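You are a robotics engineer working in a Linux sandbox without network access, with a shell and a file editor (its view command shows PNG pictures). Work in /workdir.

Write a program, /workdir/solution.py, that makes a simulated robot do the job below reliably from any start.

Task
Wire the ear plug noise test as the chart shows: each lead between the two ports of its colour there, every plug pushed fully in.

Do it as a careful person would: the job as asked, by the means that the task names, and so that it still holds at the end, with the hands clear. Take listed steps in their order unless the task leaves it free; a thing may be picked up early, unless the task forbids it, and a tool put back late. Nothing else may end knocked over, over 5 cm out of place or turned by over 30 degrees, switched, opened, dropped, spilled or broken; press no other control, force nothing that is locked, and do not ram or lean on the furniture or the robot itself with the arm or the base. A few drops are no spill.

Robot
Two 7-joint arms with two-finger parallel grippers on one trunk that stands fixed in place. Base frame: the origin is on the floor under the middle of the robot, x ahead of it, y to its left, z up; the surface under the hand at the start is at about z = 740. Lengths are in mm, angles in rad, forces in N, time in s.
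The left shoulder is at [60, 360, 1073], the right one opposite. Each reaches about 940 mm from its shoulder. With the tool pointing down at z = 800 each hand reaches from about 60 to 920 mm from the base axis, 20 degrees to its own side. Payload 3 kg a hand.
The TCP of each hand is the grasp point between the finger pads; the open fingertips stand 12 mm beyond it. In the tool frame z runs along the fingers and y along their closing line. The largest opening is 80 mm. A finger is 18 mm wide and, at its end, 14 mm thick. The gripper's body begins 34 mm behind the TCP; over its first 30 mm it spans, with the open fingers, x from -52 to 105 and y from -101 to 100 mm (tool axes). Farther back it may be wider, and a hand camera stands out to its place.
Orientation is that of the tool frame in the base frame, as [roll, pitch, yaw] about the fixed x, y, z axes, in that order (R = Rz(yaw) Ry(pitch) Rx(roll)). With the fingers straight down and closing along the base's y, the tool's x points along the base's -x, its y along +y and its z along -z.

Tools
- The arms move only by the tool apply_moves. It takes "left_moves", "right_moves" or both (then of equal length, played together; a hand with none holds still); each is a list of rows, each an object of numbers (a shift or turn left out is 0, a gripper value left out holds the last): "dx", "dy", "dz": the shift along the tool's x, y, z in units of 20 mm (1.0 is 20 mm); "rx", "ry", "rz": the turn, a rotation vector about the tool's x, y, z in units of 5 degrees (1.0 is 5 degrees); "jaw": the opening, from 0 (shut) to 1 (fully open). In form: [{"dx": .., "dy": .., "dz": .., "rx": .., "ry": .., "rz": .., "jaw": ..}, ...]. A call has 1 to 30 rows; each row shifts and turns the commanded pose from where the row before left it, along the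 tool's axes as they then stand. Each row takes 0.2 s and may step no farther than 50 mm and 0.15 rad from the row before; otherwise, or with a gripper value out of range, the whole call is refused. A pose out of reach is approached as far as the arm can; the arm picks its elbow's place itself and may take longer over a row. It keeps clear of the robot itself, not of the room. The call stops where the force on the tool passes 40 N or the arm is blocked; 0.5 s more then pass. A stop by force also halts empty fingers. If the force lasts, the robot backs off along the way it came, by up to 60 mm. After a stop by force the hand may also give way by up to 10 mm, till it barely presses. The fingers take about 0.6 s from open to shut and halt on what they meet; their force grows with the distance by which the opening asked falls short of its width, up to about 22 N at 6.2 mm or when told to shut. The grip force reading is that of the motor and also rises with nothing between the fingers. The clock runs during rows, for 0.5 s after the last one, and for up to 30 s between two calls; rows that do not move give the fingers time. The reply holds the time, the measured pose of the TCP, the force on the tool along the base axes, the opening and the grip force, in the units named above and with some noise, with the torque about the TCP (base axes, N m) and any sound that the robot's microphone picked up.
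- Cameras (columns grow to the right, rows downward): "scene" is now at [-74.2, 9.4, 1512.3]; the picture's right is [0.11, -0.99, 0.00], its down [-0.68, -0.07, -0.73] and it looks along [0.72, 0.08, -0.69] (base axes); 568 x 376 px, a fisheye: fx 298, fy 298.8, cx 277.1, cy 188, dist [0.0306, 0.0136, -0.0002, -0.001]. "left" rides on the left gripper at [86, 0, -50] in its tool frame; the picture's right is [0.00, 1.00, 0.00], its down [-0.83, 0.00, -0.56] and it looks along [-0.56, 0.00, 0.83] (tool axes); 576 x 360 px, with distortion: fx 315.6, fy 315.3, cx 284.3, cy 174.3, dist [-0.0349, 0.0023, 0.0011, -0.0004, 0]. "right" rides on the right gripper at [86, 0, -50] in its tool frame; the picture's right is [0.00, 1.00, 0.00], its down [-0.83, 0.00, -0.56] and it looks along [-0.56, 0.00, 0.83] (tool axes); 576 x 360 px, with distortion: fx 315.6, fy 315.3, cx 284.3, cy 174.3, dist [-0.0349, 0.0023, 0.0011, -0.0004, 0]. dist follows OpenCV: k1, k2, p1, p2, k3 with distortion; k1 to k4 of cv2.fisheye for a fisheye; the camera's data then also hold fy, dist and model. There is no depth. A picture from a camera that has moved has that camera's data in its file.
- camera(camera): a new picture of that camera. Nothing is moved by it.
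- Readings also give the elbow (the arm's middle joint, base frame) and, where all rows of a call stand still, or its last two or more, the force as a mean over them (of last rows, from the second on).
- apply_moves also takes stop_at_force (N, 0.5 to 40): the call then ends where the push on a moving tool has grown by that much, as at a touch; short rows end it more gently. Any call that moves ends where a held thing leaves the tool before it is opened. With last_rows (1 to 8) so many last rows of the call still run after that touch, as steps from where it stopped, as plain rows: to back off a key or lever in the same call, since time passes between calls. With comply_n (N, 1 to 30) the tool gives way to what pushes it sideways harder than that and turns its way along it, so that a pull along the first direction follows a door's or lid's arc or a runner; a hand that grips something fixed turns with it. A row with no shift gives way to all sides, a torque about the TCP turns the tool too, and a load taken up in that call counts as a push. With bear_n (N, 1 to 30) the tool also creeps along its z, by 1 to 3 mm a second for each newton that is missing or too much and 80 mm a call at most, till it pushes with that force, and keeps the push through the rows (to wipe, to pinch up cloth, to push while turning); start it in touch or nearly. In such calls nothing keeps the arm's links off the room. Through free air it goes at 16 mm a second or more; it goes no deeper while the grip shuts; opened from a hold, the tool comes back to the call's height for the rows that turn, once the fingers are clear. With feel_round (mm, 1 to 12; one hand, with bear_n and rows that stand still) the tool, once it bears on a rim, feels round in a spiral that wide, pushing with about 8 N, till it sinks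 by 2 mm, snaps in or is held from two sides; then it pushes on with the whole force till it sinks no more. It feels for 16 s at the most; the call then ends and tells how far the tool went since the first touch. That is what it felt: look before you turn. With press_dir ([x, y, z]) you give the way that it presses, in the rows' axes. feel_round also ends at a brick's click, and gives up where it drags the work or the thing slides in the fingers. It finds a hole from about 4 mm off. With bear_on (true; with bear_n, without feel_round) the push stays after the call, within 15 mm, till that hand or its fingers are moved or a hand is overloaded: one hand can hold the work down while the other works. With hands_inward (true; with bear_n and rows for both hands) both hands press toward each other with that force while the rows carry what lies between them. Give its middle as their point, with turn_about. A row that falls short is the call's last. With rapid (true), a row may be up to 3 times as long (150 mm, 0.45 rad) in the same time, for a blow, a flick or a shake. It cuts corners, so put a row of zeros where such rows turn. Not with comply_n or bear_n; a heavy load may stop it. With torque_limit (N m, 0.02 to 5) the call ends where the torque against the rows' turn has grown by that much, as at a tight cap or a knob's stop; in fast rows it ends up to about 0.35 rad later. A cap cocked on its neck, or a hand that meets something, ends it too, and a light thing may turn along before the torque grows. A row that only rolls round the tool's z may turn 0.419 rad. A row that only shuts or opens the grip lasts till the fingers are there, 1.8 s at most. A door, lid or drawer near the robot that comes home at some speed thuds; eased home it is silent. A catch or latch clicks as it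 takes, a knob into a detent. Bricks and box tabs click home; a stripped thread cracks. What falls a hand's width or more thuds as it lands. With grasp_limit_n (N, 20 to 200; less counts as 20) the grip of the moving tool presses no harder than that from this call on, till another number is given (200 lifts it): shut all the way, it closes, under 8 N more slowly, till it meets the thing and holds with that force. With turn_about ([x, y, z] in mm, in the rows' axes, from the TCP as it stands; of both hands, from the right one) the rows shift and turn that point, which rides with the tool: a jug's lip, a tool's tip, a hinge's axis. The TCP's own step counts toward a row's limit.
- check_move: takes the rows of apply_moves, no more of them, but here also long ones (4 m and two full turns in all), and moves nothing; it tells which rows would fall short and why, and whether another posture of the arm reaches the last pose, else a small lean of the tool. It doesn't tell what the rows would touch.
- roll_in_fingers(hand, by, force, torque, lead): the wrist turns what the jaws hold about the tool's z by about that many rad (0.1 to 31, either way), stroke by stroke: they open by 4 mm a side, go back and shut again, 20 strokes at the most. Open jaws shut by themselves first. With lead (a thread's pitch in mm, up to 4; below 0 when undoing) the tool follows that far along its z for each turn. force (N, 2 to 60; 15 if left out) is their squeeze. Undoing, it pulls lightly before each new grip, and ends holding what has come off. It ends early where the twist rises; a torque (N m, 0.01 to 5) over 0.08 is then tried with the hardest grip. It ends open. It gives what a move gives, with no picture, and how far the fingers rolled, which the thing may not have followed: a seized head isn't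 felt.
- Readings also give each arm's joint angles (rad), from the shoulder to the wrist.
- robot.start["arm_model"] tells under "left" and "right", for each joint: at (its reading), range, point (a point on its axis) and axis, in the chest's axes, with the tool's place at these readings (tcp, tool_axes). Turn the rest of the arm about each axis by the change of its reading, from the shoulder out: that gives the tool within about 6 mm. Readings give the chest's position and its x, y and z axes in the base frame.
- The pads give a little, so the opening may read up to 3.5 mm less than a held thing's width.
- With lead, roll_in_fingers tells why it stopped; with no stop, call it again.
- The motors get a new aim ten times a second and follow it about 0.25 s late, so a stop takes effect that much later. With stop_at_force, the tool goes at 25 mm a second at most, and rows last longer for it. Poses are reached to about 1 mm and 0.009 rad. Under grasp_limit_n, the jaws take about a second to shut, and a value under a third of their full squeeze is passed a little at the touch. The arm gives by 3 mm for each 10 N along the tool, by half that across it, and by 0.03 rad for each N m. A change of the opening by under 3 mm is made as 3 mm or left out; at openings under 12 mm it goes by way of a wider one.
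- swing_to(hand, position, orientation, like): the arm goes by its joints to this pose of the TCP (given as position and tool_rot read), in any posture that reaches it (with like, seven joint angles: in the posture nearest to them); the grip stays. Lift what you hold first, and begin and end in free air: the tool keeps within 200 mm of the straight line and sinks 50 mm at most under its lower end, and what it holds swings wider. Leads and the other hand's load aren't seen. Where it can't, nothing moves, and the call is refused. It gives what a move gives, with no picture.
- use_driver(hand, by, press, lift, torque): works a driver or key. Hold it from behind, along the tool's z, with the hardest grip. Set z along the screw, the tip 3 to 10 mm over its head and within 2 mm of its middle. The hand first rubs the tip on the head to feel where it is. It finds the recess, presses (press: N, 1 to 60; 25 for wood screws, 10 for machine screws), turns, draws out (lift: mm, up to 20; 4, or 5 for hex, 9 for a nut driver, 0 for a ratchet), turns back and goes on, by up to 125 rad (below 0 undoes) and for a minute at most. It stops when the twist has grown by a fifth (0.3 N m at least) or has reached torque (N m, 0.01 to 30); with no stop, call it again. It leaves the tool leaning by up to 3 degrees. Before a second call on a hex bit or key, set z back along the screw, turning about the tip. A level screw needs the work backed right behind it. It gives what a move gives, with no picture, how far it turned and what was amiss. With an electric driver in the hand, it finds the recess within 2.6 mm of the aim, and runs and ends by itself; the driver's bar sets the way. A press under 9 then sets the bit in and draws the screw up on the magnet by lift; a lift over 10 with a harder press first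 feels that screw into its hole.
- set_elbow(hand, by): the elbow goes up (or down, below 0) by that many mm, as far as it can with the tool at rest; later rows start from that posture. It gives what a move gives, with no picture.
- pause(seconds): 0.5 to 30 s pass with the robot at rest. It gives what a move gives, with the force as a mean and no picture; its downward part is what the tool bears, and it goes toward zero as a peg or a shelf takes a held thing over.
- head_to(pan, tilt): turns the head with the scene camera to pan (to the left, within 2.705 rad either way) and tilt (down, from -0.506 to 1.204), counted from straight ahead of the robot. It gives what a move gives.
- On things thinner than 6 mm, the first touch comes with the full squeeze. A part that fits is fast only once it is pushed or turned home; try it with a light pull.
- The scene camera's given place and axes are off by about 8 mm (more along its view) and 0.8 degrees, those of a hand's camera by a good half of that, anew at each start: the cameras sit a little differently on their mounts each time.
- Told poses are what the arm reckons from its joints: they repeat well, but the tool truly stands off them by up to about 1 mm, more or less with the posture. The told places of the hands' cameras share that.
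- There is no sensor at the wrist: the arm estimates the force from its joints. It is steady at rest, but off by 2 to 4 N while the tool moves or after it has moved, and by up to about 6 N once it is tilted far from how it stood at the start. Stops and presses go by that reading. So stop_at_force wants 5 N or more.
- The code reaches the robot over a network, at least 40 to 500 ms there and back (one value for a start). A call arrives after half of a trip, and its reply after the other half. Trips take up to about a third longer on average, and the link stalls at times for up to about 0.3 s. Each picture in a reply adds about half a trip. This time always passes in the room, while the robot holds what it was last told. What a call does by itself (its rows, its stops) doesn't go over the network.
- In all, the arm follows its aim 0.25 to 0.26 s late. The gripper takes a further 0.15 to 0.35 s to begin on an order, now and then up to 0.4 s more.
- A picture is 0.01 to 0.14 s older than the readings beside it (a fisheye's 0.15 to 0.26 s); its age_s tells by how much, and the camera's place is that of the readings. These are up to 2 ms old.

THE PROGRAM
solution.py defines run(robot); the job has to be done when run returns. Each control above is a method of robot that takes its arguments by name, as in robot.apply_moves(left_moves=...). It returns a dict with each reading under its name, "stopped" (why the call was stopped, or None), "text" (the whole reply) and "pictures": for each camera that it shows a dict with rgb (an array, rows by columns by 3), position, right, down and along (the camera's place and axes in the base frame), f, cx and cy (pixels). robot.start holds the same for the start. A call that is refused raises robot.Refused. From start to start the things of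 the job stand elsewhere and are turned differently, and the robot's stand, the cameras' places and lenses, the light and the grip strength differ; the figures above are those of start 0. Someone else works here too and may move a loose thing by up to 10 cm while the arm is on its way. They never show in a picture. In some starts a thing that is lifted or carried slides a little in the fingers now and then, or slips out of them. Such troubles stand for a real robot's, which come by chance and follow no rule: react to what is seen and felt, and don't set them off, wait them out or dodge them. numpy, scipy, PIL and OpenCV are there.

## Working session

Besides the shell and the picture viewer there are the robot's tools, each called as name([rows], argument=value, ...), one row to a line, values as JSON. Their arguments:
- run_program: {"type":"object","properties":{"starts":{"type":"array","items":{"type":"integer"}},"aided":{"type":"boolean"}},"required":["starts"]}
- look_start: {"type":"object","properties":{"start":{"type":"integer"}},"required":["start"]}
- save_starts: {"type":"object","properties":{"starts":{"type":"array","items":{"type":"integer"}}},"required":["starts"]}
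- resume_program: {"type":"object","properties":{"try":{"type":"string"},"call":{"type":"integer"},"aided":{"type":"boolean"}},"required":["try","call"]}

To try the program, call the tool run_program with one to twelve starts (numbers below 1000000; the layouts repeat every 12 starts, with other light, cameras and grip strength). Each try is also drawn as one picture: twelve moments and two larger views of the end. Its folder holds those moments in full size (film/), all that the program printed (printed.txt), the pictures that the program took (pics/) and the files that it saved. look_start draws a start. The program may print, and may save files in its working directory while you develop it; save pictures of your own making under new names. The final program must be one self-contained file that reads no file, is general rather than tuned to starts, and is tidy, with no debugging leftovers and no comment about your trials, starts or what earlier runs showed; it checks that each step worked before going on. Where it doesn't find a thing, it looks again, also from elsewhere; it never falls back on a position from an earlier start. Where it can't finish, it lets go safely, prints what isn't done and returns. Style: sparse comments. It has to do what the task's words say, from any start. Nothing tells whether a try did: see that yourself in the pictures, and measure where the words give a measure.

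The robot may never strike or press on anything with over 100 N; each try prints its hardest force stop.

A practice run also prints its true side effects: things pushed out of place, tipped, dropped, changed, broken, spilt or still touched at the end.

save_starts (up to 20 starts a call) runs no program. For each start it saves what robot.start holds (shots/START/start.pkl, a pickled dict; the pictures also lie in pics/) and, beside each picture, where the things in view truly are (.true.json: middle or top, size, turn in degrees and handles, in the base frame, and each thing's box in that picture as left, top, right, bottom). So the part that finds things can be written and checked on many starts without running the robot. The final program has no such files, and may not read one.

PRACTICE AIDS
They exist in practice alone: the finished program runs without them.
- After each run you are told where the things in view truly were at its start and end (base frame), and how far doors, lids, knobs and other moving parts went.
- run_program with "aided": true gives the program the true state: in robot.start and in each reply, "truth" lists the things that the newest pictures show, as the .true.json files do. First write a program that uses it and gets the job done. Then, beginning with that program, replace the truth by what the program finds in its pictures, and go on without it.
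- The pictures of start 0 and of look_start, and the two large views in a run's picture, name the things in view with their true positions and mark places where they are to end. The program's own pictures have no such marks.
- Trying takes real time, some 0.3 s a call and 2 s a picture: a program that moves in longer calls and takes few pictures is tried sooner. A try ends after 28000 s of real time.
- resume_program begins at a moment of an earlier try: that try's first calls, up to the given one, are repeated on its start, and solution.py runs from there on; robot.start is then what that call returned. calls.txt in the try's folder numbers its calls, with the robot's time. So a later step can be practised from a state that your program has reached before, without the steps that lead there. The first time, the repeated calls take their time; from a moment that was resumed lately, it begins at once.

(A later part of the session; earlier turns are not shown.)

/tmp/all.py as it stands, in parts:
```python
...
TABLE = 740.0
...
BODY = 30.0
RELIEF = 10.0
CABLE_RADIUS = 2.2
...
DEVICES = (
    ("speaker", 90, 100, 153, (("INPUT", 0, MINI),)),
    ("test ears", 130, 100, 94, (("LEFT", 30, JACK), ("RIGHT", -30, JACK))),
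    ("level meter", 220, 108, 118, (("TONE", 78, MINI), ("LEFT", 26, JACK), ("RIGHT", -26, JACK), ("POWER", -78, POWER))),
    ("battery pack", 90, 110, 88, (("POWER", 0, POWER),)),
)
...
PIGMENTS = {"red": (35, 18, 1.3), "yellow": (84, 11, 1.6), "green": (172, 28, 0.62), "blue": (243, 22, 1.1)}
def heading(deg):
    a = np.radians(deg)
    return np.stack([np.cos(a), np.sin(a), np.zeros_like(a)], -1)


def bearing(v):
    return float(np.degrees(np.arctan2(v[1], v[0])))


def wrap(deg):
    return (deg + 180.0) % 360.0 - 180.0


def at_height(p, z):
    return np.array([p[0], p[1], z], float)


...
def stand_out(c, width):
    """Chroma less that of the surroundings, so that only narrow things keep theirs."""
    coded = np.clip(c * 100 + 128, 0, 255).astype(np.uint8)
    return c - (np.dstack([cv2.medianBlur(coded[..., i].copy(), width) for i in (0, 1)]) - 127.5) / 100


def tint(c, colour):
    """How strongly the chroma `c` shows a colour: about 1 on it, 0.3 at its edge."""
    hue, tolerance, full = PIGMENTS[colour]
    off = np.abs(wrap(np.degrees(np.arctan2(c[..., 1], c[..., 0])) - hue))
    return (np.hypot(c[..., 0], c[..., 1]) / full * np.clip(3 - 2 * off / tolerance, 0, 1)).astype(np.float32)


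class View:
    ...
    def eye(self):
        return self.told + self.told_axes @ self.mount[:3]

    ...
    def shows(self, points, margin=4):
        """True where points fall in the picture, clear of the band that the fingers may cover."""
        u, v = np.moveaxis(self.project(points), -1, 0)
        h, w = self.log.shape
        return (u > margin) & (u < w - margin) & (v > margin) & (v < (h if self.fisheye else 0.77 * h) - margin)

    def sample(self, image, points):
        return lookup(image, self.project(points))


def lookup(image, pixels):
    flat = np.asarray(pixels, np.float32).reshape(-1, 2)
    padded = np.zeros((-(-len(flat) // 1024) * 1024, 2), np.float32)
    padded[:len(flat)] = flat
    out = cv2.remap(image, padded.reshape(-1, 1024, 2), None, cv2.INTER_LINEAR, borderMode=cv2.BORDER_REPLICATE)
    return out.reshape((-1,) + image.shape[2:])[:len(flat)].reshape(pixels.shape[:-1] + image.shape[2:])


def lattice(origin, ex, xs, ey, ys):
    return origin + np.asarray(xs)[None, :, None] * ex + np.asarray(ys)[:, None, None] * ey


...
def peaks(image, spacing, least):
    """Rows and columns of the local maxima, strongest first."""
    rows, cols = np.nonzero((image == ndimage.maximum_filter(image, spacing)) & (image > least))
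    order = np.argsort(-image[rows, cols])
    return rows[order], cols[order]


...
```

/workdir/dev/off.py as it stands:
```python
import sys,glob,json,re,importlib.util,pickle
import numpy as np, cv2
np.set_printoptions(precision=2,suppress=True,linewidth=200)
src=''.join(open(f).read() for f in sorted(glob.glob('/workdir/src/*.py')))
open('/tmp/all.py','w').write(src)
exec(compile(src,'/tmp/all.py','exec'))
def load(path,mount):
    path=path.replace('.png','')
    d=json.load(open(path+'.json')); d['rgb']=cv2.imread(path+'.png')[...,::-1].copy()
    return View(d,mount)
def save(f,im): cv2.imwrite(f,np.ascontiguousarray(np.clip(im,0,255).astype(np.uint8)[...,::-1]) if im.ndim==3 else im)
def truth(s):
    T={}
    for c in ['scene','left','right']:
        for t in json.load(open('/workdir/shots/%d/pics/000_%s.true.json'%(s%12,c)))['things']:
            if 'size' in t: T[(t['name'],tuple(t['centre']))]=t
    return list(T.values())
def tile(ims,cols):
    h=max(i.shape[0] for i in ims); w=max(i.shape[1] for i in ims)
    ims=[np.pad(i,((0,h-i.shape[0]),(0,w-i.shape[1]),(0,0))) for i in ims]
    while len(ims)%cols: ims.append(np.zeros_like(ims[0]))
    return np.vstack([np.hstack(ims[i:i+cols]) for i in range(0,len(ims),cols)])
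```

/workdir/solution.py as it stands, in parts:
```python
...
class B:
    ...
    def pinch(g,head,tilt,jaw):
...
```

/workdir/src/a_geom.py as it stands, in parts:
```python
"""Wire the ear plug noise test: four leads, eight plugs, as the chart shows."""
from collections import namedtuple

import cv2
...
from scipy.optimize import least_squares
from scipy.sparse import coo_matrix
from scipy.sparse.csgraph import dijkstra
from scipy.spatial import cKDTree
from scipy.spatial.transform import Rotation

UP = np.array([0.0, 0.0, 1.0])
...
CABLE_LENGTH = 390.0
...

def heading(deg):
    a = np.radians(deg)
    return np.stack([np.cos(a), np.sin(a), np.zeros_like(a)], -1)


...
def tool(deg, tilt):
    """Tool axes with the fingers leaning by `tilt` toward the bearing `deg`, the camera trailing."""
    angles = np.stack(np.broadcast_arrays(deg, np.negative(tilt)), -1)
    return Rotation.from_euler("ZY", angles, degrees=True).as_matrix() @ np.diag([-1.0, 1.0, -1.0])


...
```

```bash
cd /workdir; cat > src/d_bench.py <<'EOF'


class Socket:
    def __init__(self, device, name, offset, kind):
        self.device, self.offset, self.kind = device, offset, kind
        self.name = f"{device.name} {name}"
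        self.colour, self.filled = None, False

    @property
    def place(self):
        return self.device.face + self.offset * heading(self.device.deg + 90)

    def out(self, mm):
        return self.place - mm * heading(self.device.deg)


class Device:
    def __init__(self, name, width, depth, height, sockets):
        self.name, self.width, self.depth, self.height = name, width, depth, height
        self.sockets = [Socket(self, *s) for s in sockets]
        self.face, self.deg = None, None


class Block(namedtuple("Block", "front deg width depth low high")):
    """An upright box, given by the middle of its front and the bearing into it."""

    def distance(self, points):
        """How far points are from the box, or from the column beneath it; negative inside."""
        q = points - self.front
        side = np.abs(q @ heading(self.deg + 90)) - self.width / 2
        deep = np.abs(q @ heading(self.deg) - self.depth / 2) - self.depth / 2
        return np.maximum(np.maximum(side, deep), points[..., 2] - self.high)

    def corners(self):
        return np.array([at_height(self.front + s * self.width / 2 * heading(self.deg + 90) + d * heading(self.deg), z)
                         for s in (-1, 1) for d in (0, self.depth) for z in (self.low, self.high)])


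class Bench:
    """The row of devices; `middle` lies on the line of their faces and `deg` is the bearing into them."""

    def __init__(self, middle, deg):
        self.middle, self.deg = middle, deg
        self.devices = [Device(*d) for d in DEVICES]
        self.sockets = [s for d in self.devices for s in d.sockets]

    def point(self, left, out, z):
        return at_height(self.middle + left * heading(self.deg + 90) - out * heading(self.deg), z)

    def left(self, points):
        return (points - self.middle) @ heading(self.deg + 90)

    def out(self, points):
        return (self.middle - points) @ heading(self.deg)

    def align(self, places):
        """Lays the row's line through these places of sockets."""
        self.deg -= np.degrees(np.arctan(np.polyfit(self.left(places), -self.out(places), 1)[0]))
        along = self.left(places)
        self.middle = self.point((along.min() + along.max()) / 2, self.out(places).mean(), TABLE)

    def blocks(self):
        found = [Block(d.face, d.deg, d.width, d.depth, TABLE, TABLE + d.height) for d in self.devices if d.face is not None]
        reach = BODY + RELIEF
        return found + [Block(s.out(reach), s.device.deg, 17, reach, s.place[2] - 8.5, s.place[2] + 8.5)
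                        for s in self.sockets if s.filled]

    def distance(self, points):
        return np.min([block.distance(points) for block in self.blocks()], 0)

    def pair(self, colour):
        return [s for s in self.sockets if s.colour == colour]
EOF
cat > src/e_map.py <<'EOF'


Plug = namedtuple("Plug", "colour middle deg score cable")


def outline_score(view, colour, middles, degs, radius):
    """How well level plug bodies at these poses fit the edge of their colour in a picture (1 at best)."""
    axis = heading(degs)[:, None]
    sight = (middles - view.eye)[:, None]
    side = np.cross(axis, sight)
    side /= np.linalg.norm(side, axis=2, keepdims=True)
    rim = np.cross(side, axis)
    rim *= -np.sign(np.sum(rim * sight, 2, keepdims=True) * np.sum(axis * sight, 2, keepdims=True) + 1e-9)
    run, arc = np.linspace(-0.9, 0.9, 8), np.radians(np.linspace(25, 155, 6))
    on_axis = np.concatenate([run, run, np.ones(6), -np.ones(6)])[:, None]
    on_side = np.concatenate([np.ones(8), -np.ones(8), np.cos(arc), np.cos(arc)])[:, None]
    on_rim = np.concatenate([np.zeros(16), np.sin(arc), -np.sin(arc)])[:, None]
    outward = np.where(np.abs(on_axis) == 1, on_axis * axis, on_side * side)
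    edge = middles[:, None] + on_axis * BODY / 2 * axis + radius * (on_side * side + on_rim * rim)
    steps = np.array([0.5, 1.2, 2.2, 3.4])
    points = edge[:, :, None] + outward[:, :, None] * np.concatenate([-steps, steps])[:, None]
    cover = np.clip(tint(view.sample(view.chroma, points), colour) / 0.6, 0, 1)
    return (cover[..., :4] - cover[..., 4:]).mean((1, 2))


def fit_plug(view, colour, start, radius):
    """Middle, bearing of the pin and score of the plug that lies near `start`."""
    middle, deg = at_height(start, TABLE + radius), 0.0
    for shift, turns in ((3.0, np.arange(0, 180, 15)), (1.5, 5 * np.arange(-2, 3)), (0.5, 2 * np.arange(-2, 3)),
                         (0.2, 0.7 * np.arange(-2, 3))):
        dx, dy, turn = (g.ravel() for g in np.meshgrid(np.arange(-2, 3), np.arange(-2, 3), turns))
        middles = middle + shift * np.column_stack([dx, dy, 0 * dx])
        scores = outline_score(view, colour, middles, deg + turn, radius)
        middle, deg = middles[scores.argmax()], deg + turn[scores.argmax()]

    def tail(d):
        """Evidence of the dark relief and of the cable on the side that `d` points to."""
        cable = lattice(middle, heading(d + 90), np.arange(-7, 7.1), heading(d), np.arange(28, 40, 2.0))
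        relief = lattice(middle, heading(d + 90), np.arange(-2.5, 2.6), heading(d), np.arange(18, 23.0))
        return tint(view.sample(view.chroma, cable), colour).max(1).mean() - 0.6 * view.sample(view.log, relief).mean()

    return middle, wrap(deg + 180 * (tail(deg) > tail(deg + 180))), scores.max()


class TableMap:
    """The leads as they lie before the devices, at 1 mm a cell, each cell from its nearest picture."""

    def __init__(self, views, bench):
        self.views, self.bench = views, bench
        self.corner = np.array([-520.0, -40.0])
        self.points = lattice(bench.point(*self.corner, TABLE + 3), heading(bench.deg + 90), np.arange(1040),
                              -heading(bench.deg), np.arange(400))
        nearest = np.full(self.points.shape[:2], np.inf)
        self.source = np.full(nearest.shape, -1)
        c = np.zeros(nearest.shape + (2,), np.float32)
        for i, view in enumerate(views):
            distance = np.linalg.norm(self.points - view.eye, axis=2)
            take = view.shows(self.points) & ~self.hidden(view) & (distance < nearest)
            nearest[take], self.source[take] = distance[take], i
            c[take] = view.sample(view.chroma, self.points[take])
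        narrow = stand_out(c, 51)
        self.tints = {k: np.minimum(tint(narrow, k), tint(c, k)) for k in PIGMENTS}
        self.plugs = [p for colour in PIGMENTS for p in self.find_plugs(colour)]
        self.gaps = {k: self.gap_to(self.cells_of(k)) for k in PIGMENTS}

    def cell(self, points):
        return np.stack([self.bench.left(points), self.bench.out(points)], -1) - self.corner

    def at(self, image, points):
        return lookup(image, self.cell(points))

    def draw(self, mask, points):
        cv2.fillConvexPoly(mask, cv2.convexHull(np.round(self.cell(points)).astype(np.int32)), 1)

    def hidden(self, view):
        mask = np.zeros(self.points.shape[:2], np.uint8)
        for block in self.bench.blocks():
            rays = block.corners() - view.eye
            self.draw(mask, view.eye + rays * ((TABLE - view.eye[2]) / np.minimum(rays[:, 2], -20))[:, None])
        return cv2.dilate(mask, np.ones((5, 5), np.uint8)) > 0

    def footprint(self, plugs):
        mask = np.zeros(self.points.shape[:2], np.uint8)
        for plug in plugs:
            kind = self.bench.pair(plug.colour)[0].kind
            for back, front, half in ((-BODY / 2, BODY / 2, kind.radius), (-BODY / 2 - RELIEF, BODY / 2 + kind.pin, 3.5)):
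                self.draw(mask, lattice(plug.middle, heading(plug.deg), [back, front],
                                        heading(plug.deg + 90), [-half, half]).reshape(-1, 3))
        return mask > 0

    def cells_of(self, colour):
        labels, _ = ndimage.label(self.tints[colour] > 0.24, np.ones((3, 3)))
        large = np.bincount(labels.ravel()) > 25
        return (large[labels] & (labels > 0)) | self.footprint([p for p in self.plugs if p.colour == colour])

    @staticmethod
    def gap_to(mask):
        return np.minimum(cv2.distanceTransform((~mask).astype(np.uint8), cv2.DIST_L2, 5), 500)

    def gap(self, but=None):
        """Distance of each cell from the nearest lead, leaving out the one of colour `but`."""
        return np.min([g for colour, g in self.gaps.items() if colour != but], 0)

    def find_plugs(self, colour):
        pair = self.bench.pair(colour)
        rows, cols = peaks(cv2.GaussianBlur(np.clip(self.tints[colour] / 0.6, 0, 1), (0, 0), 4.5), 21, 0.42)
        found = []
        for r, k in zip(rows[:7], cols[:7]):
            if self.source[r, k] >= 0:
                found.append(fit_plug(self.views[self.source[r, k]], colour, self.points[r, k], pair[0].kind.radius))
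        plugs = []
        for middle, deg, score in sorted(found, key=lambda f: -f[2]):
            if score > 0.42 and all(np.linalg.norm(middle - p.middle) > 11 for p in plugs):
                plugs.append(Plug(colour, middle, deg, score, self.trace(colour, middle, deg)))
        return plugs[:sum(not s.filled for s in pair)]

    def trace(self, colour, middle, deg):
        """Points of the cable, 4 mm apart, from the end of a plug's relief on."""
        image = cv2.GaussianBlur(np.minimum(self.tints[colour], 0.8), (0, 0), 1.0)
        deg, turns, ahead = deg + 180, np.arange(-30, 31, 2.0), np.arange(3.0, 16.0, 2.0)
        path, blind = [at_height(middle + (BODY / 2 + RELIEF) * heading(deg), TABLE + CABLE_RADIUS)], 0
        while len(path) < 75 and blind < 6:
            support = self.at(image, path[-1] + heading(deg + turns)[:, None] * ahead[:, None]).mean(1)
            best = np.argmax(support - 0.002 * np.abs(turns))
            deg += turns[best]
            path.append(path[-1] + 4 * heading(deg))
            blind = 0 if self.at(image, path[-1]) > 0.15 else blind + 1
        return np.array(path[:len(path) - blind])
EOF
cat >> dev/off.py <<'EOF'
COL=dict(red=(255,0,0),yellow=(255,255,0),green=(0,255,0),blue=(0,120,255))
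def drawmap(M):
    im=np.zeros(M.points.shape,np.float32)
    for i,v in enumerate(M.views): im[M.source==i]=v.sample(v.rgb,M.points[M.source==i])*.7
    for k in PIGMENTS: im[M.gaps[k]==0]=np.array(COL[k])*.75
    im=np.ascontiguousarray(im.astype(np.uint8))
    I=lambda p: tuple(int(round(x)) for x in M.cell(p))
    for p in M.plugs:
        cv2.arrowedLine(im,I(p.middle),I(p.middle+50*heading(p.deg)),(255,255,255),1)
        for q in p.cable[::2]: cv2.circle(im,I(q),1,(255,255,255),-1)
    return im
def bench008(s):
    P=np.load('dev/ports%d.npy'%s); m=np.array([t for t in truth(s) if t['name']=='level meter'][0]['centre'])
    if len(P)==7: P=np.vstack([at_height(m+340*heading(45)+52*heading(135),780.5),P])
    b=Bench(at_height(P.mean(0),740),-45.); b.align(P); i=0
    for d in b.devices:
        p=P[i:i+len(d.sockets)]; i+=len(p); d.face=p.mean(0); d.deg=bearing(p[0]-p[-1])-90 if len(p)>1 else -45
    for so,c in zip(b.sockets,'yellow blue red yellow blue red green green'.split()): so.colour=c
    return b
EOF
cat > dev/t5.py <<'EOF'
exec(open('/workdir/dev/off.py').read())
import time
out=[]
for s in range(12):
    fs=sorted(glob.glob('runs/008_start%d/pics/*_left.png'%s))[1:]
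    mount=np.load('dev/mount%d.npy'%s); b=bench008(s)
    V=[load(f,mount) for f in fs[:3]]
    t=time.time(); M=TableMap(V,b); t=time.time()-t
    line=''
    for p in M.plugs:
        k=b.pair(p.colour)[0].kind; c=p.middle+heading(p.deg)*(k.pin-RELIEF)/2
        T=sorted([t for t in truth(s) if t['name']==p.colour+' plug'],key=lambda t:np.linalg.norm(t['centre']-c))[0]
        e=c-T['centre']
        line+=' %s %.2f(%.1f %.1f)'%(p.colour[0],p.score,e@heading(45),e@heading(135))
    print(s,'%.1fs'%t,'%.1f'%b.deg,line)
    out.append(drawmap(M)[20:330,100:980])
save('dev/m1.png',tile(out,2))
EOF
python3 dev/t5.py
```

```text
0 0.6s -46.8  r 0.69(1.1 -1.4) r 0.65(2.0 -1.7) y 0.69(0.9 -0.9) y 0.68(1.8 -0.6) g 0.70(0.3 -1.0) g 0.70(1.0 -1.1) b 0.70(0.3 -0.5) b 0.64(0.2 -1.2)
1 0.6s -45.7  r 0.68(2.2 0.3) r 0.64(3.4 -1.0) y 0.70(2.3 -0.5) y 0.61(1.6 -1.2) g 0.72(2.4 -1.1) g 0.70(2.6 -0.7) b 0.66(2.2 -0.7) b 0.63(1.5 -2.1)
2 0.6s -46.0  r 0.71(1.3 -1.4) r 0.69(0.2 0.0) y 0.71(-0.5 -0.4) y 0.70(0.8 -1.6) g 0.78(0.0 -1.1) g 0.73(-0.2 -1.1) b 0.66(-0.2 -1.1) b 0.65(-0.8 -0.6)
3 0.5s -46.3  r 0.69(-0.9 -1.7) r 0.63(0.4 -0.7) y 0.68(-0.4 -1.4) y 0.65(1.3 -1.8) g 0.69(-1.5 -1.2) g 0.66(-460.5 -1.9) b 0.60(-1.1 -1.0) b 0.60(-1.3 -0.5)
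4 0.6s -45.1  r 0.65(1.8 -0.7) r 0.62(1.6 -2.4) y 0.68(2.3 -1.9) y 0.68(2.2 -0.8) g 0.71(0.8 -1.5) g 0.70(1.4 -1.5) b 0.64(0.9 -2.1) b 0.60(1.8 -0.7)
5 0.6s -46.0  r 0.71(-0.8 0.6) r 0.67(-0.3 0.0) y 0.70(0.1 0.7) y 0.69(0.5 0.2) g 0.76(-0.3 0.3) g 0.74(-0.6 0.0) b 0.67(-0.1 0.4) b 0.66(0.7 0.1)
6 0.7s -44.2  r 0.71(1.6 1.6) r 0.70(1.1 0.1) y 0.72(1.5 1.1) y 0.68(2.4 0.8) g 0.77(1.8 0.2) g 0.74(1.2 -0.4) b 0.67(1.1 -0.6) b 0.65(1.3 1.5)
7 0.5s -43.8  r 0.70(1.8 -0.5) r 0.67(2.1 -1.0) y 0.64(1.7 -1.2) y 0.64(0.9 -1.1) g 0.70(1.4 -1.7) g 0.68(1.5 -1.2) b 0.63(0.8 -0.3) b 0.61(1.5 -1.8)
8 0.6s -45.5  r 0.71(-1.2 -1.0) r 0.64(0.4 -1.2) y 0.73(-1.3 -1.2) y 0.69(-463.5 -12.1) g 0.75(-0.7 -1.6) g 0.72(-0.4 -0.5) b 0.71(-1.7 -0.6) b 0.70(-1.1 -1.0)
9 0.5s -48.7  r 0.59(-1.6 -0.9) r 0.59(-1.6 -0.8) y 0.63(-0.9 -0.7) y 0.60(-1.2 -0.5) g 0.69(-0.6 -0.9) g 0.65(-0.5 -0.3) b 0.61(-0.8 -1.2) b 0.59(-1.2 -0.5)
10 0.5s -43.9  r 0.64(-0.5 0.3) r 0.60(-0.7 -0.0) y 0.67(0.7 -0.1) y 0.63(0.3 -0.4) g 0.75(-0.7 0.8) g 0.71(-0.5 0.4) b 0.66(-0.1 -0.0) b 0.63(0.1 -0.7)
11 0.5s -47.5  r 0.65(4.1 -1.4) r 0.62(1.8 -0.2) y 0.66(1.2 -0.4) y 0.64(3.3 -0.7) g 0.67(1.9 -0.4) g 0.66(1.7 -1.2) b 0.61(2.3 -1.6) b 0.59(1.9 -0.7)
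```

View /workdir/dev/m1.png

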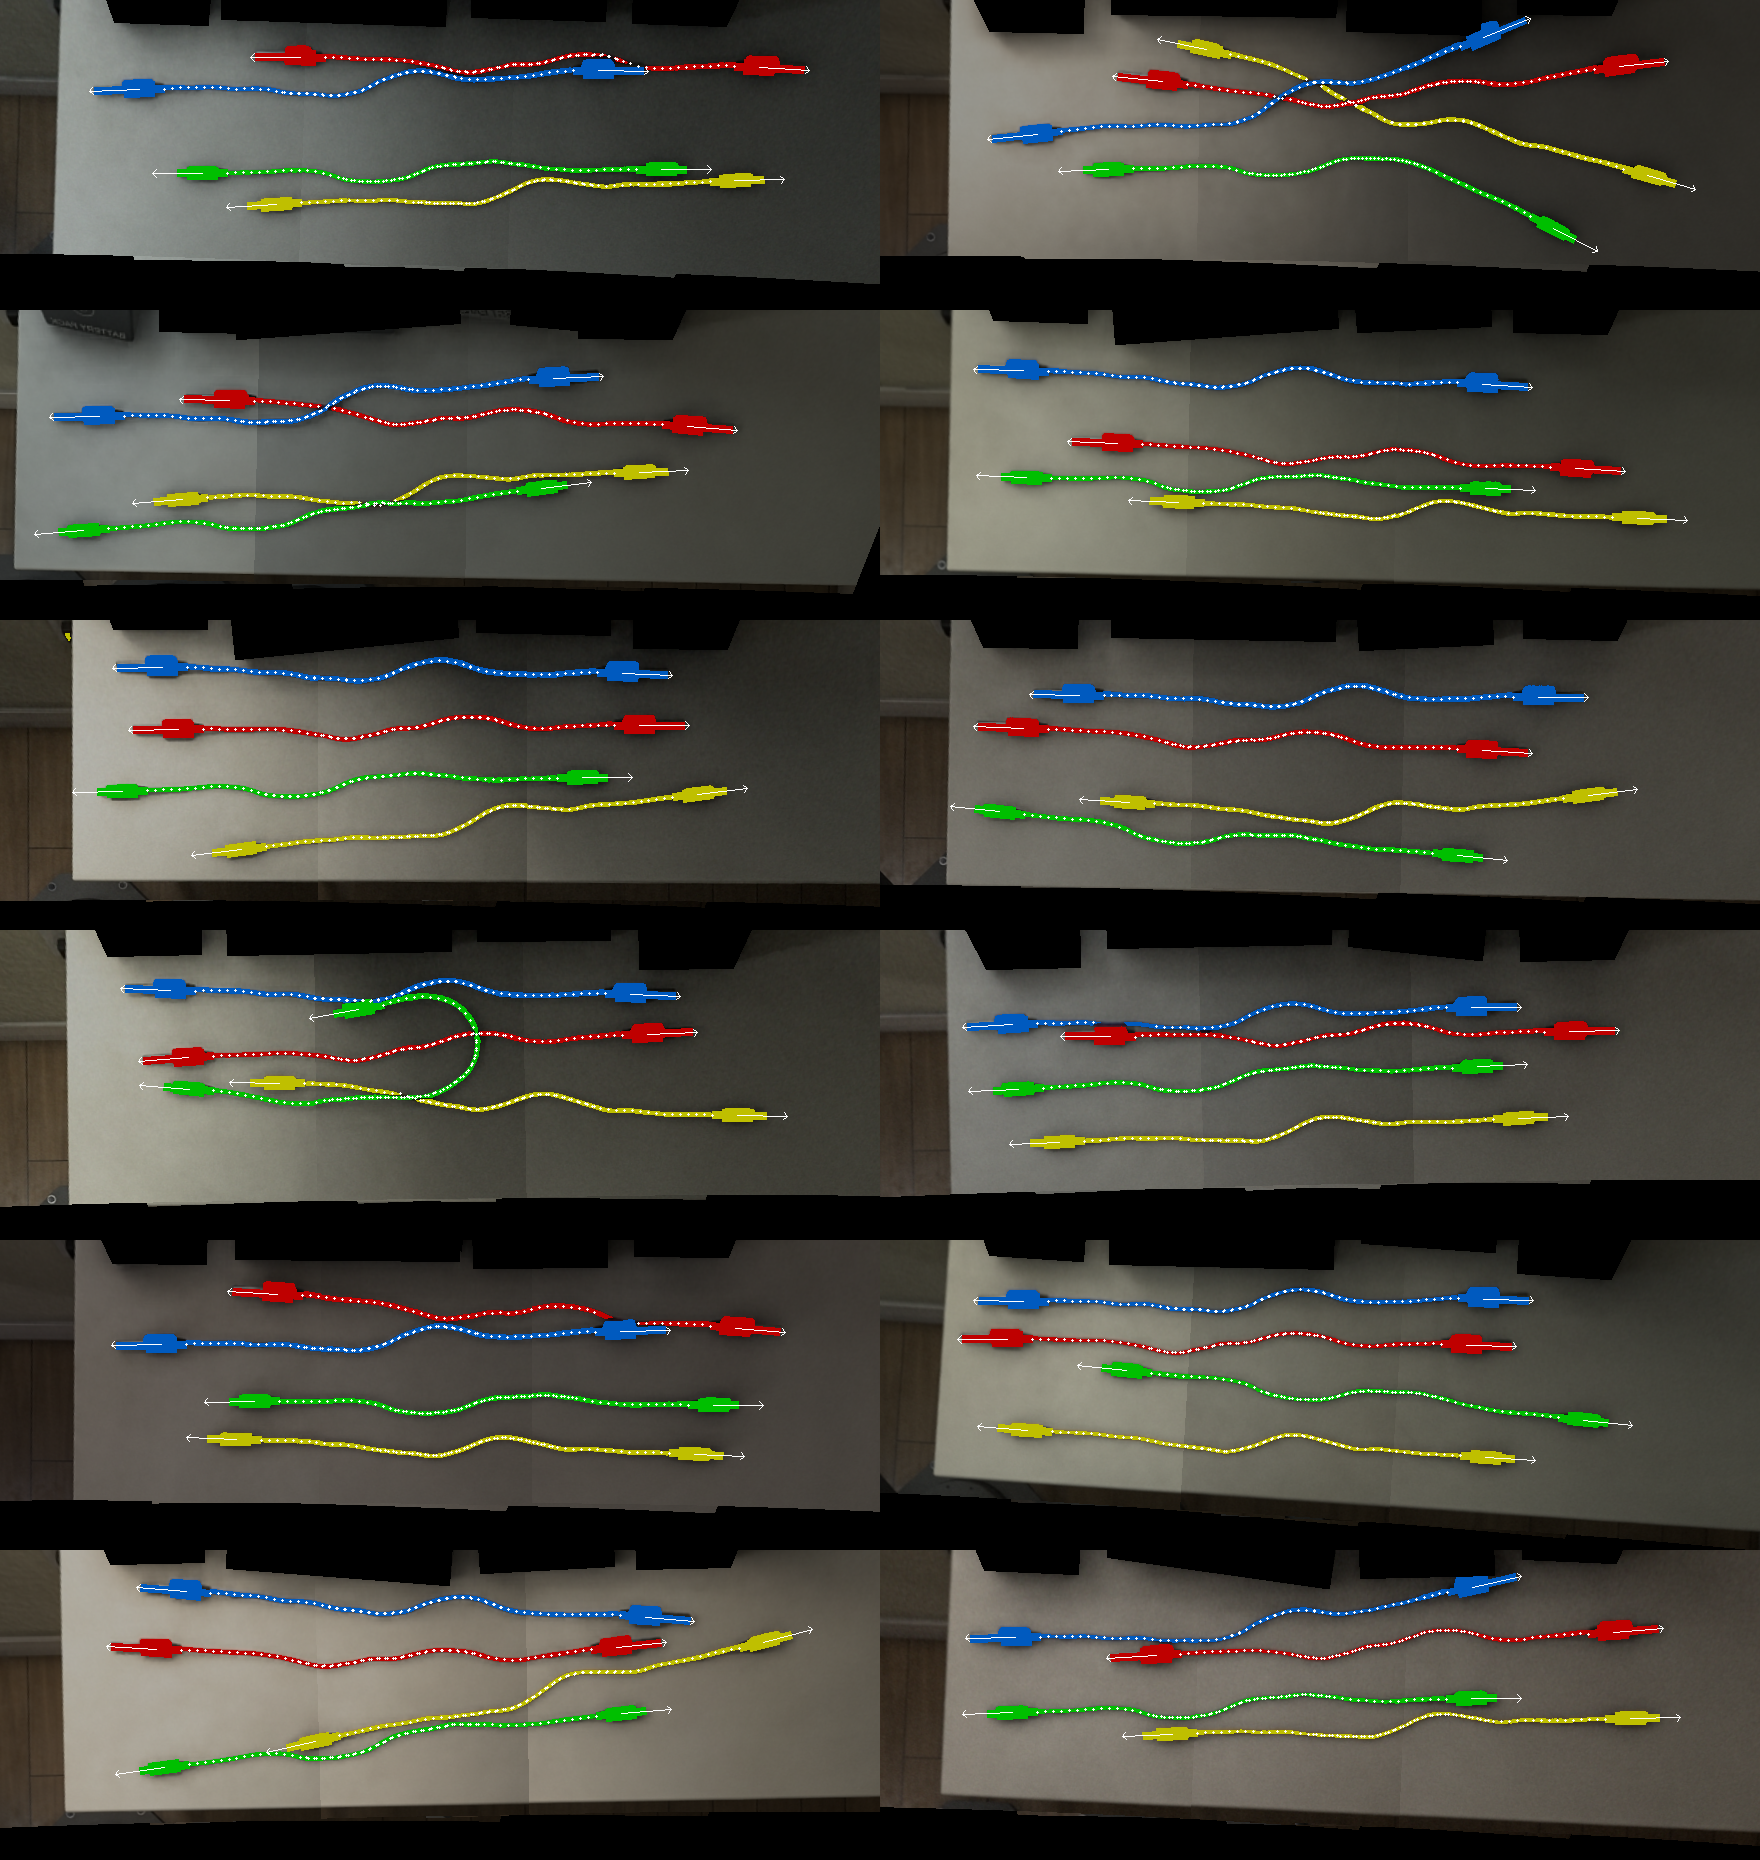

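```bash
cd /workdir; cat > src/f_chart.py <<'EOF'


def read_chart(view, bench):
    """The colours of the chart's ports from left to right, or None if they aren't all seen."""
    points = lattice(bench.point(0, -130, TABLE), heading(bench.deg + 90), np.arange(400, -400, -1.0), UP, np.arange(170, 420.0))
    c = view.sample(view.chroma, points)
    narrow, seen = stand_out(c, 41), view.shows(points)
    strength = {k: cv2.GaussianBlur(np.minimum(tint(narrow, k), tint(c, k)) * seen, (0, 0), 2.5) for k in PIGMENTS}
    dots = []
    for colour, image in strength.items():
        rows, cols = peaks(image, 21, 0.15)
        dots += [(k, r, colour) for r, k in zip(rows[:2], cols[:2])]
    if len(dots) < len(bench.sockets):
        return None
    cols, rows, colours = zip(*sorted(dots))
    in_line = np.abs(np.polyval(np.polyfit(cols, rows, 1), cols) - rows).max() < 6
    fitting = len({(colour, s.kind) for colour, s in zip(colours, bench.sockets)}) == len(PIGMENTS)
    return colours if in_line and fitting else None
EOF
cat > src/g_hand.py <<'EOF'


Pose = namedtuple("Pose", "place deg tilt")

SHOULDER = np.array([60.0, 360.0, 1073.0])
WRIST_RANGE = (-195.0, 88.0)


def wrist_turn(deg):
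    """The same bearing, counted so that the wrist never turns through its stop."""
    return wrap(deg - np.mean(WRIST_RANGE)) + np.mean(WRIST_RANGE)


def within_reach(places, degs, tilts):
    wrists = places - 215 * tool(degs, tilts)[..., 2]
    degs = wrist_turn(degs)
    return (degs > WRIST_RANGE[0]) & (degs < WRIST_RANGE[1]) & (np.linalg.norm(wrists - SHOULDER, axis=-1) < 790)


def shifted(pose, by):
    return pose._replace(place=pose.place + by)


def fingertip_drop(tilt):
    return 12 * np.cos(np.radians(tilt)) + 9 * np.abs(np.sin(np.radians(tilt)))


def hand_outline(opening):
    """Points on the gripper, its side box, its camera and the wrist, in tool axes."""
    def spread(sections, ys):
        return [(x, y, z) for x, z in sections for y in ys]

    half = opening / 2
    ring = np.radians(np.arange(0, 360, 20))
    return np.array(spread([(-20, -34), (20, -34), (-30, -70), (30, -70), (-30, -100)], np.linspace(-101, 101, 25))
                    + spread([(-52, -41), (-36, -41), (-52, -63), (-52, -85)], np.linspace(-20, 20, 5))
                    + spread([(93, -48), (105, -67), (72, -62), (87, -82), (55, -90)], (-15, 0, 15))
                    + spread([(-9, 12), (9, 12), (-10, -3), (10, -3)], (-half - 15, -half, half, half + 15))
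                    + spread([(-11, -18), (11, -18)], (-half - 26, -half - 13, -half, half, half + 13, half + 26))
                    + [(45 * np.cos(a), 45 * np.sin(a), z) for a in ring for z in (-112, -140, -170)])


def clearance(bench, places, degs, tilts, opening):
    """The gap between the hand at each of these poses and the devices with their plugs."""
    points = np.asarray(places)[..., None, :] + hand_outline(opening) @ np.swapaxes(tool(degs, tilts), -1, -2)
    return bench.distance(points).min(-1)


class Hand:
    def __init__(self, robot, side):
        self.robot, self.side, self.reply = robot, side, robot.start
        self.aim = self.place, self.axes
        self.pose = Pose(self.place, bearing(np.cross(self.axes[:, 1], UP)), 0.0)

    def read(self, name):
        return np.array(self.reply[f"{self.side}_{name}"], float)

    @property
    def place(self):
        return self.read("position")

    @property
    def axes(self):
        return Rotation.from_euler("xyz", self.read("tool_rot")).as_matrix()

    @property
    def opening(self):
        return float(self.read("opening"))

    def rows(self, poses, step, turn=0.14):
        (place, axes), last, rows = self.aim, self.pose._replace(place=self.aim[0]), []
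        for pose in poses:
            sweep = wrist_turn(pose.deg) - wrist_turn(last.deg)
            parts = int(np.ceil(max(np.linalg.norm(pose.place - last.place) / step,
                                    np.radians(np.hypot(sweep, pose.tilt - last.tilt)) / turn, 1)))
            for f in np.arange(1, parts + 1) / parts:
                shift = last.place + f * (pose.place - last.place) - place
                goal = tool(last.deg + f * sweep, last.tilt + f * (pose.tilt - last.tilt))
                spin = Rotation.from_matrix(axes.T @ goal).as_rotvec()
                pieces = int(np.linalg.norm(spin) / (turn + 0.005)) + 1
                for _ in range(pieces):
                    numbers = np.concatenate([axes.T @ shift / 20, np.degrees(spin) / 5]) / pieces
                    rows.append(dict(zip(("dx", "dy", "dz", "rx", "ry", "rz"), numbers.tolist())))
                    place, axes = place + shift / pieces, axes @ Rotation.from_rotvec(spin / pieces).as_matrix()
            last = pose
        return rows

    def play(self, rows, **options):
        for i in range(0, len(rows), 30):
            self.reply = self.robot.apply_moves(**{f"{self.side}_moves": rows[i:i + 30]}, **options)
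            log('   play', len(rows), options, self.place, 'F', self.read('contact_force'), 'op', self.opening, self.reply.get('heard', ''), str(self.reply['stopped'] or '')[:90], quiet=True)  #DBG
            if self.reply["stopped"]:
                return False
        return True

    def can_reach(self, pose):
        rows = self.rows([pose], 150, 0.4)
        return "fall short" not in self.robot.check_move(**{f"{self.side}_moves": rows})["text"]

    def go(self, *poses, opening=None, step=45):
        """Moves through free air; raises Setback if the hand doesn't get there."""
        for _ in range(3):
            rows = self.rows(poses, step)
            if opening is not None:
                rows[0]["jaw"] = opening / 80
            arrived = self.play(rows)
            self.pose, poses = poses[-1], poses[-1:]
            self.aim = self.pose.place, tool(self.pose.deg, self.pose.tilt)
            turned_off = Rotation.from_matrix(self.axes.T @ self.aim[1]).magnitude()
            if arrived and np.linalg.norm(self.place - self.pose.place) < 2.2 and turned_off < 0.02:
                return
            self.aim = self.place, self.axes
            if not arrived:
                break
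        deg = bearing(np.cross(self.axes[:, 1], UP))
        self.pose = Pose(self.place, deg, np.degrees(np.arctan2(self.axes[:, 2] @ heading(deg), -self.axes[2, 2])))
        raise Setback("the hand did not get to where it was sent")

    def settle(self, pose):
        """Goes to a pose and takes out what the arm's own tracking leaves over."""
        self.go(pose, step=20)
        for _ in range(3):
            if np.linalg.norm(self.place - pose.place) > 0.5:
                self.aim = self.place, self.aim[1]
                self.go(pose)

    def feel(self, by, force, step=2.0):
        """Moves straight until the push has grown by `force`; tells whether it did."""
        start = self.aim[0]
        free = self.play(self.rows([self.pose._replace(place=start + by)], step), stop_at_force=force)
        done = 1.0 if free else (self.place - start) @ by / (by @ by)
        self.aim = start + done * by, self.aim[1]
        self.pose = self.pose._replace(place=self.aim[0])
        return not free

    def grip(self, opening):
        self.play([{"jaw": opening / 80}])
        return self.opening
EOF
cat > src/h_plan.py <<'EOF'


GRIP_TILT = 31.0
GRIP_BACK = 27.0
TAIL = BODY + RELIEF - GRIP_BACK

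Pinch = namedtuple("Pinch", "pose opening overhang forward cost")


def grip_opening(kind):
    return 2 * kind.radius + 7


def patch(places, degs, ahead, half):
    """Points that cover a rectangle on the table round each place; `ahead` is its range along the bearing."""
    xs, ys = np.meshgrid(np.linspace(*ahead, int((ahead[1] - ahead[0]) / 5) + 2), np.linspace(-half, half, int(half / 2.5) + 2))
    return (np.asarray(places)[..., None, :] + xs.reshape(-1, 1) * heading(degs)[..., None, :]
            + ys.reshape(-1, 1) * heading(np.add(degs, 90))[..., None, :])


def under_fingers(places, degs, ahead, opening):
    side = heading(np.add(degs, 90)) * (opening / 2 + 7)
    return np.concatenate([patch(places + side, degs, ahead, 7), patch(places - side, degs, ahead, 7)], -2)


def plan_grip(table, plug):
    """The pose in which the fingers take a plug ready for its socket, or None if something is in the way."""
    kind = table.bench.pair(plug.colour)[0].kind
    opening = grip_opening(kind)
    place = at_height(plug.middle - (GRIP_BACK - BODY / 2) * heading(plug.deg), TABLE + fingertip_drop(GRIP_TILT))
    pose = Pose(place, plug.deg, GRIP_TILT)
    other_plugs = table.gap_to(table.footprint([p for p in table.plugs if p is not plug]))
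    over = patch(place, plug.deg, (-TAIL, GRIP_BACK + kind.pin), 0)
    clear = (within_reach(*pose) and clearance(table.bench, *pose, opening) > 4
             and table.at(table.gap(plug.colour), patch(place, plug.deg, (-6, 9), opening / 2 + 14)).min() > 0.5
             and table.at(table.gap(), under_fingers(place, plug.deg, (-6, 9), opening + 3)).min() > 0
             and table.at(other_plugs, patch(place, plug.deg, (-12, 16), opening / 2 + 16)).min() > 0.5
             and table.at(other_plugs, patch(place, plug.deg, (-122, -90), 15)).min() > 2
             and all(table.at(table.tints[k], over).max() < 0.45 for k in PIGMENTS if k != plug.colour))
    return pose if clear else None


def plan_pinch(table, plug, avoid):
    """The best way to take a plug's cable; a skewed pinch keeps the wide gripper off the devices."""
    index = np.arange(3, min(len(plug.cable) - 2, 62))
    if not len(index):
        return None
    toward = plug.cable[index - 2] - plug.cable[index + 2]
    toward = np.degrees(np.arctan2(toward[:, 1], toward[:, 0]))
    any_gap, other_gap = table.gap(), table.gap(plug.colour)
    plug_gap = table.gap_to(table.footprint(table.plugs))
    shunned = sum(1.5 * (np.linalg.norm(plug.cable[index, :2] - spot[:2], axis=1) < 14) for spot in avoid)
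    best = None
    for skew, back, tilt in product((0, 25, -25, 45, -45, 58, -58, 69, -69), (0, 180), (8, 16, 24)):
        opening = min(2 * (9 * np.sin(np.radians(abs(skew))) + 7.5) / np.cos(np.radians(skew)), 80)
        places = plug.cable[index] + UP * (fingertip_drop(tilt) - CABLE_RADIUS)
        degs = toward + skew + back
        room = clearance(table.bench, places, degs, tilt, opening)
        landing = table.at(any_gap, under_fingers(places, degs, (-8, 8), opening)).min(1)
        between = patch(places, degs, (-9, 9), opening / 2 + 14)
        free = np.minimum(table.at(other_gap, between), table.at(plug_gap, between)).min(1)
        cost = (index / 9 + (skew / 55) ** 2 + tilt / 100 + shunned
                + np.clip(1 - room / 12, 0, 1) + np.clip(1 - landing / 4, 0, 1) + np.clip(1 - free / 5, 0, 1))
        cost[(room < 2.5) | (landing < 0.7) | (free < 1) | ~within_reach(places, degs, tilt)] = np.inf
        i = cost.argmin()
        if np.isfinite(cost[i]) and (best is None or cost[i] < best.cost):
            best = Pinch(Pose(places[i], degs[i], tilt), opening, 4.0 * index[i], not back, cost[i])
    return best


def anchor(bench, colour):
    """Where the cable leaves the end that is plugged in, if one is."""
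    return next((s.out(BODY + RELIEF + 25) for s in bench.pair(colour) if s.filled), None)


def plan_lay(table, plug, pinch, socket, limits):
    """The pose for letting go of a pinched cable so that its plug lies free to be gripped."""
    bench, kind = table.bench, socket.kind
    low, high = limits
    left, out, degs = (g.ravel() for g in np.meshgrid(np.arange(low[0], high[0], 14), np.arange(56, high[1], 7),
                                                      bench.deg + np.arange(-90, 91, 22.5)))
    spots = bench.point(0, 0, TABLE + fingertip_drop(GRIP_TILT)) + np.outer(left, heading(bench.deg + 90)) - np.outer(out, heading(bench.deg))
    ends = spots - (TAIL + pinch.overhang) * heading(degs)
    turns = degs + (0 if pinch.forward else 180)
    tips = spots + (GRIP_BACK + kind.pin) * heading(degs)
    fixed = anchor(bench, plug.colour)
    keep = within_reach(spots, degs, GRIP_TILT) & within_reach(ends, turns, 0) & (bench.distance(tips) > 18)
    for points in (ends, tips):
        keep &= (bench.left(points) > low[0]) & (bench.left(points) < high[0]) & (bench.out(points) < high[1])
    if fixed is not None:
        keep &= np.linalg.norm(ends - fixed, axis=1) < CABLE_LENGTH - pinch.overhang - 70
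    spots, degs, ends, turns = spots[keep], degs[keep], ends[keep], turns[keep]

    others = table.gap(plug.colour)
    plugs = table.gap_to(table.footprint([p for p in table.plugs if p is not plug]))
    root = plug.cable[-1] if fixed is None else fixed - 60 * heading(bench.deg)
    pull = ends - root
    bend = np.abs(wrap(np.degrees(np.arctan2(pull[:, 1], pull[:, 0])) - degs))

    def crowding(image, ahead, half, wanted):
        return np.clip(1 - table.at(image, patch(spots, degs, ahead, half)).min(1) / wanted, 0, 1)

    cost = (4 * crowding(others, (-6, 9), kind.radius + 18, 12) + 2 * crowding(others, (9, GRIP_BACK), 5, 8)
            + 0.5 * crowding(others, (GRIP_BACK, GRIP_BACK + kind.pin), 0, 8)
            + 3 * crowding(plugs, (-TAIL - pinch.overhang - 50, GRIP_BACK + kind.pin), 0, 30)
            + 2 * crowding(plugs, (-122, -90), 0, 35) + 1.2 * (bend / 90) ** 2
            + np.linalg.norm(spots - plug.middle, axis=1) / 200 + np.abs(bench.left(spots) - bench.left(socket.place)) / 500)
    order = np.argsort(cost)[:1500]
    spots, degs, ends, turns, cost = spots[order], degs[order], ends[order], turns[order], cost[order]
    room = np.minimum(*(clearance(bench, spots, degs + off, GRIP_TILT, 22) for off in (-15, 15)))
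    cost = cost + 3 * np.clip(1 - room / 20, 0, 2)
    cost[clearance(bench, ends, turns, 8, 16) < 10] = np.inf
    if not np.isfinite(cost).any():
        return None
    i = cost.argmin()
    log('  lay at left %.0f out %.0f deg %.0f cost %.1f room %.0f' % (bench.left(spots[i]), bench.out(spots[i]), degs[i], cost[i], room[i]))  #DBG
    return Pose(at_height(ends[i], TABLE + 19), turns[i], 8.0)
EOF
python3 - <<'EOF'
s=open('/workdir/src/a_geom.py').read()
s=s.replace('''from collections import namedtuple
''','''from collections import Counter, namedtuple
from itertools import product
''').replace('''from scipy.sparse import coo_matrix
from scipy.sparse.csgraph import dijkstra
from scipy.spatial import cKDTree
''','')
s=s.replace('''def heading(deg):''','''class Setback(Exception):
    """A step did not work; the job goes on from a new look."""


np.set_printoptions(precision=1, suppress=True, linewidth=200)  #DBG
def log(*a, quiet=False):  #DBG
    with open('log.txt', 'a') as f: print(*a, file=f)  #DBG
def heading(deg):''')
open('/workdir/src/a_geom.py','w').write(s)
EOF
cat > dev/t6.py <<'EOF'
exec(open('/workdir/dev/off.py').read())
import time
log=lambda *a,**k: print(*a)
out=[]
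for s in range(12):
    fs=sorted(glob.glob('runs/008_start%d/pics/*_left.png'%s))[1:]
    mount=np.load('dev/mount%d.npy'%s); b=bench008(s)
    print(s,read_chart(load(fs[3],mount),b))
    M=TableMap([load(f,mount) for f in fs[:3]],b); im=drawmap(M)
    cells=np.argwhere(M.gap()==0)[:,::-1]+M.corner; lim=(cells.min(0),cells.max(0))
    I=lambda p: tuple(int(round(x)) for x in M.cell(p))
    line=''; t=time.time()
    for p in M.plugs:
        g=plan_grip(M,p)
        if g is not None: line+=' %s:grip'%p.colour[0]; cv2.circle(im,I(g.place),8,(255,255,255),2); continue
        pi=plan_pinch(M,p,[])
        if pi is None: line+=' %s:NONE'%p.colour[0]; continue
        line+=' %s:(%.1f L%d o%d t%d %s)'%(p.colour[0],pi.cost,pi.overhang,pi.opening,pi.pose.tilt,'F' if pi.forward else 'B')
        cv2.line(im,I(pi.pose.place+heading(pi.pose.deg+90)*(pi.opening/2+14)),I(pi.pose.place-heading(pi.pose.deg+90)*(pi.opening/2+14)),(255,0,255),2)
        log=lambda *a,**k: None
        l=plan_lay(M,p,pi,b.pair(p.colour)[0],lim)
        if l is None: line+='nolay'; continue
        d=l.deg+(0 if pi.forward else 180)
        cv2.arrowedLine(im,I(l.place),I(l.place+heading(d)*(pi.overhang+40+b.pair(p.colour)[0].kind.pin)),COL[p.colour],1)
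        cv2.circle(im,I(l.place+heading(d)*(pi.overhang+TAIL)),5,COL[p.colour],1)
    print('   ',line,'%.1f'%(time.time()-t))
    out.append(im[20:300,100:980])
save('dev/m1.png',tile(out,2))
EOF
python3 dev/t6.py
```

```text
0 ('yellow', 'blue', 'red', 'yellow', 'blue', 'red', 'green', 'green')
     r:(2.7 L28 o57 t24 B) r:NONE y:grip y:grip g:(3.9 L136 o15 t8 F) g:grip b:(6.4 L204 o39 t8 F) b:(2.4 L32 o57 t24 B) 1.2
1 ('yellow', 'blue', 'red', 'yellow', 'blue', 'red', 'green', 'green')
     r:(2.0 L28 o39 t16 F) r:(2.2 L24 o39 t24 F) y:grip y:(2.7 L48 o57 t24 F) g:grip g:grip b:(0.9 L16 o24 t16 F) b:(4.2 L52 o80 t24 F) 1.5
2 ('yellow', 'blue', 'red', 'yellow', 'blue', 'red', 'green', 'green')
     r:(3.6 L116 o24 t16 F) r:(1.7 L28 o39 t24 F) y:(0.5 L16 o15 t8 F) y:(0.6 L16 o15 t8 F) g:grip g:(3.2 L64 o15 t8 F) b:(0.6 L16 o15 t16 B) b:(3.1 L28 o57 t24 F) 2.3
3 ('yellow', 'blue', 'red', 'yellow', 'blue', 'red', 'green', 'green')
     r:grip r:(0.9 L20 o24 t16 F) y:grip y:(2.0 L68 o15 t8 F) g:(2.0 L68 o15 t8 F) g:(0.5 L16 o15 t8 F) b:(3.5 L44 o80 t24 B) b:(2.9 L36 o57 t24 F) 1.9
4 ('yellow', 'blue', 'red', 'yellow', 'blue', 'red', 'green', 'green')
     r:(1.5 L24 o39 t16 F) r:(1.3 L16 o24 t24 B) y:grip y:grip g:grip g:grip b:NONE b:(4.6 L48 o80 t24 F) 1.2
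5 ('yellow', 'blue', 'red', 'yellow', 'blue', 'red', 'green', 'green')
     r:(0.9 L16 o24 t24 B) r:(1.9 L40 o39 t8 F) y:grip y:grip g:grip g:grip b:(3.2 L48 o80 t24 F) b:(2.9 L48 o57 t24 F) 1.3
6 ('yellow', 'blue', 'red', 'yellow', 'blue', 'red', 'green', 'green')
     r:(1.4 L20 o24 t24 F) r:(1.2 L16 o24 t24 B) y:grip y:(4.7 L160 o24 t8 F) g:(2.8 L92 o24 t8 F) g:(0.5 L16 o15 t8 F) b:(4.3 L72 o80 t24 F) b:(3.0 L36 o57 t24 F) 2.2
7 ('yellow', 'blue', 'red', 'yellow', 'blue', 'red', 'green', 'green')
     r:(3.9 L120 o24 t16 F) r:(4.0 L44 o80 t8 B) y:grip y:grip g:grip g:grip b:(4.9 L128 o57 t16 B) b:(2.6 L20 o39 t24 F) 1.4
8 ('yellow', 'blue', 'red', 'yellow', 'blue', 'red', 'green', 'green')
     r:(2.1 L28 o39 t24 F) r:(3.6 L48 o80 t24 F) y:grip y:grip g:grip g:grip b:(5.2 L92 o80 t8 B) b:(1.6 L20 o24 t8 F) 1.1
9 ('yellow', 'blue', 'red', 'yellow', 'blue', 'red', 'green', 'green')
     r:(2.2 L36 o39 t24 B) r:(1.3 L20 o24 t24 F) y:grip y:grip g:grip g:(1.7 L56 o15 t8 F) b:(4.2 L68 o80 t24 F) b:(2.8 L36 o57 t8 F) 1.4
10 ('yellow', 'blue', 'red', 'yellow', 'blue', 'red', 'green', 'green')
     r:(2.5 L40 o57 t16 B) r:(1.7 L24 o39 t24 B) y:(5.9 L208 o15 t8 F) y:(1.4 L24 o39 t8 B) g:(0.5 L16 o15 t8 F) g:grip b:(3.6 L44 o80 t24 B) b:NONE 1.9
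11 ('yellow', 'blue', 'red', 'yellow', 'blue', 'red', 'green', 'green')
     r:(3.3 L56 o80 t16 F) r:(2.4 L36 o57 t24 F) y:grip y:(1.5 L52 o15 t8 F) g:(1.8 L60 o15 t8 F) g:grip b:(6.4 L196 o39 t24 F) b:(2.2 L32 o57 t16 F) 1.7
```

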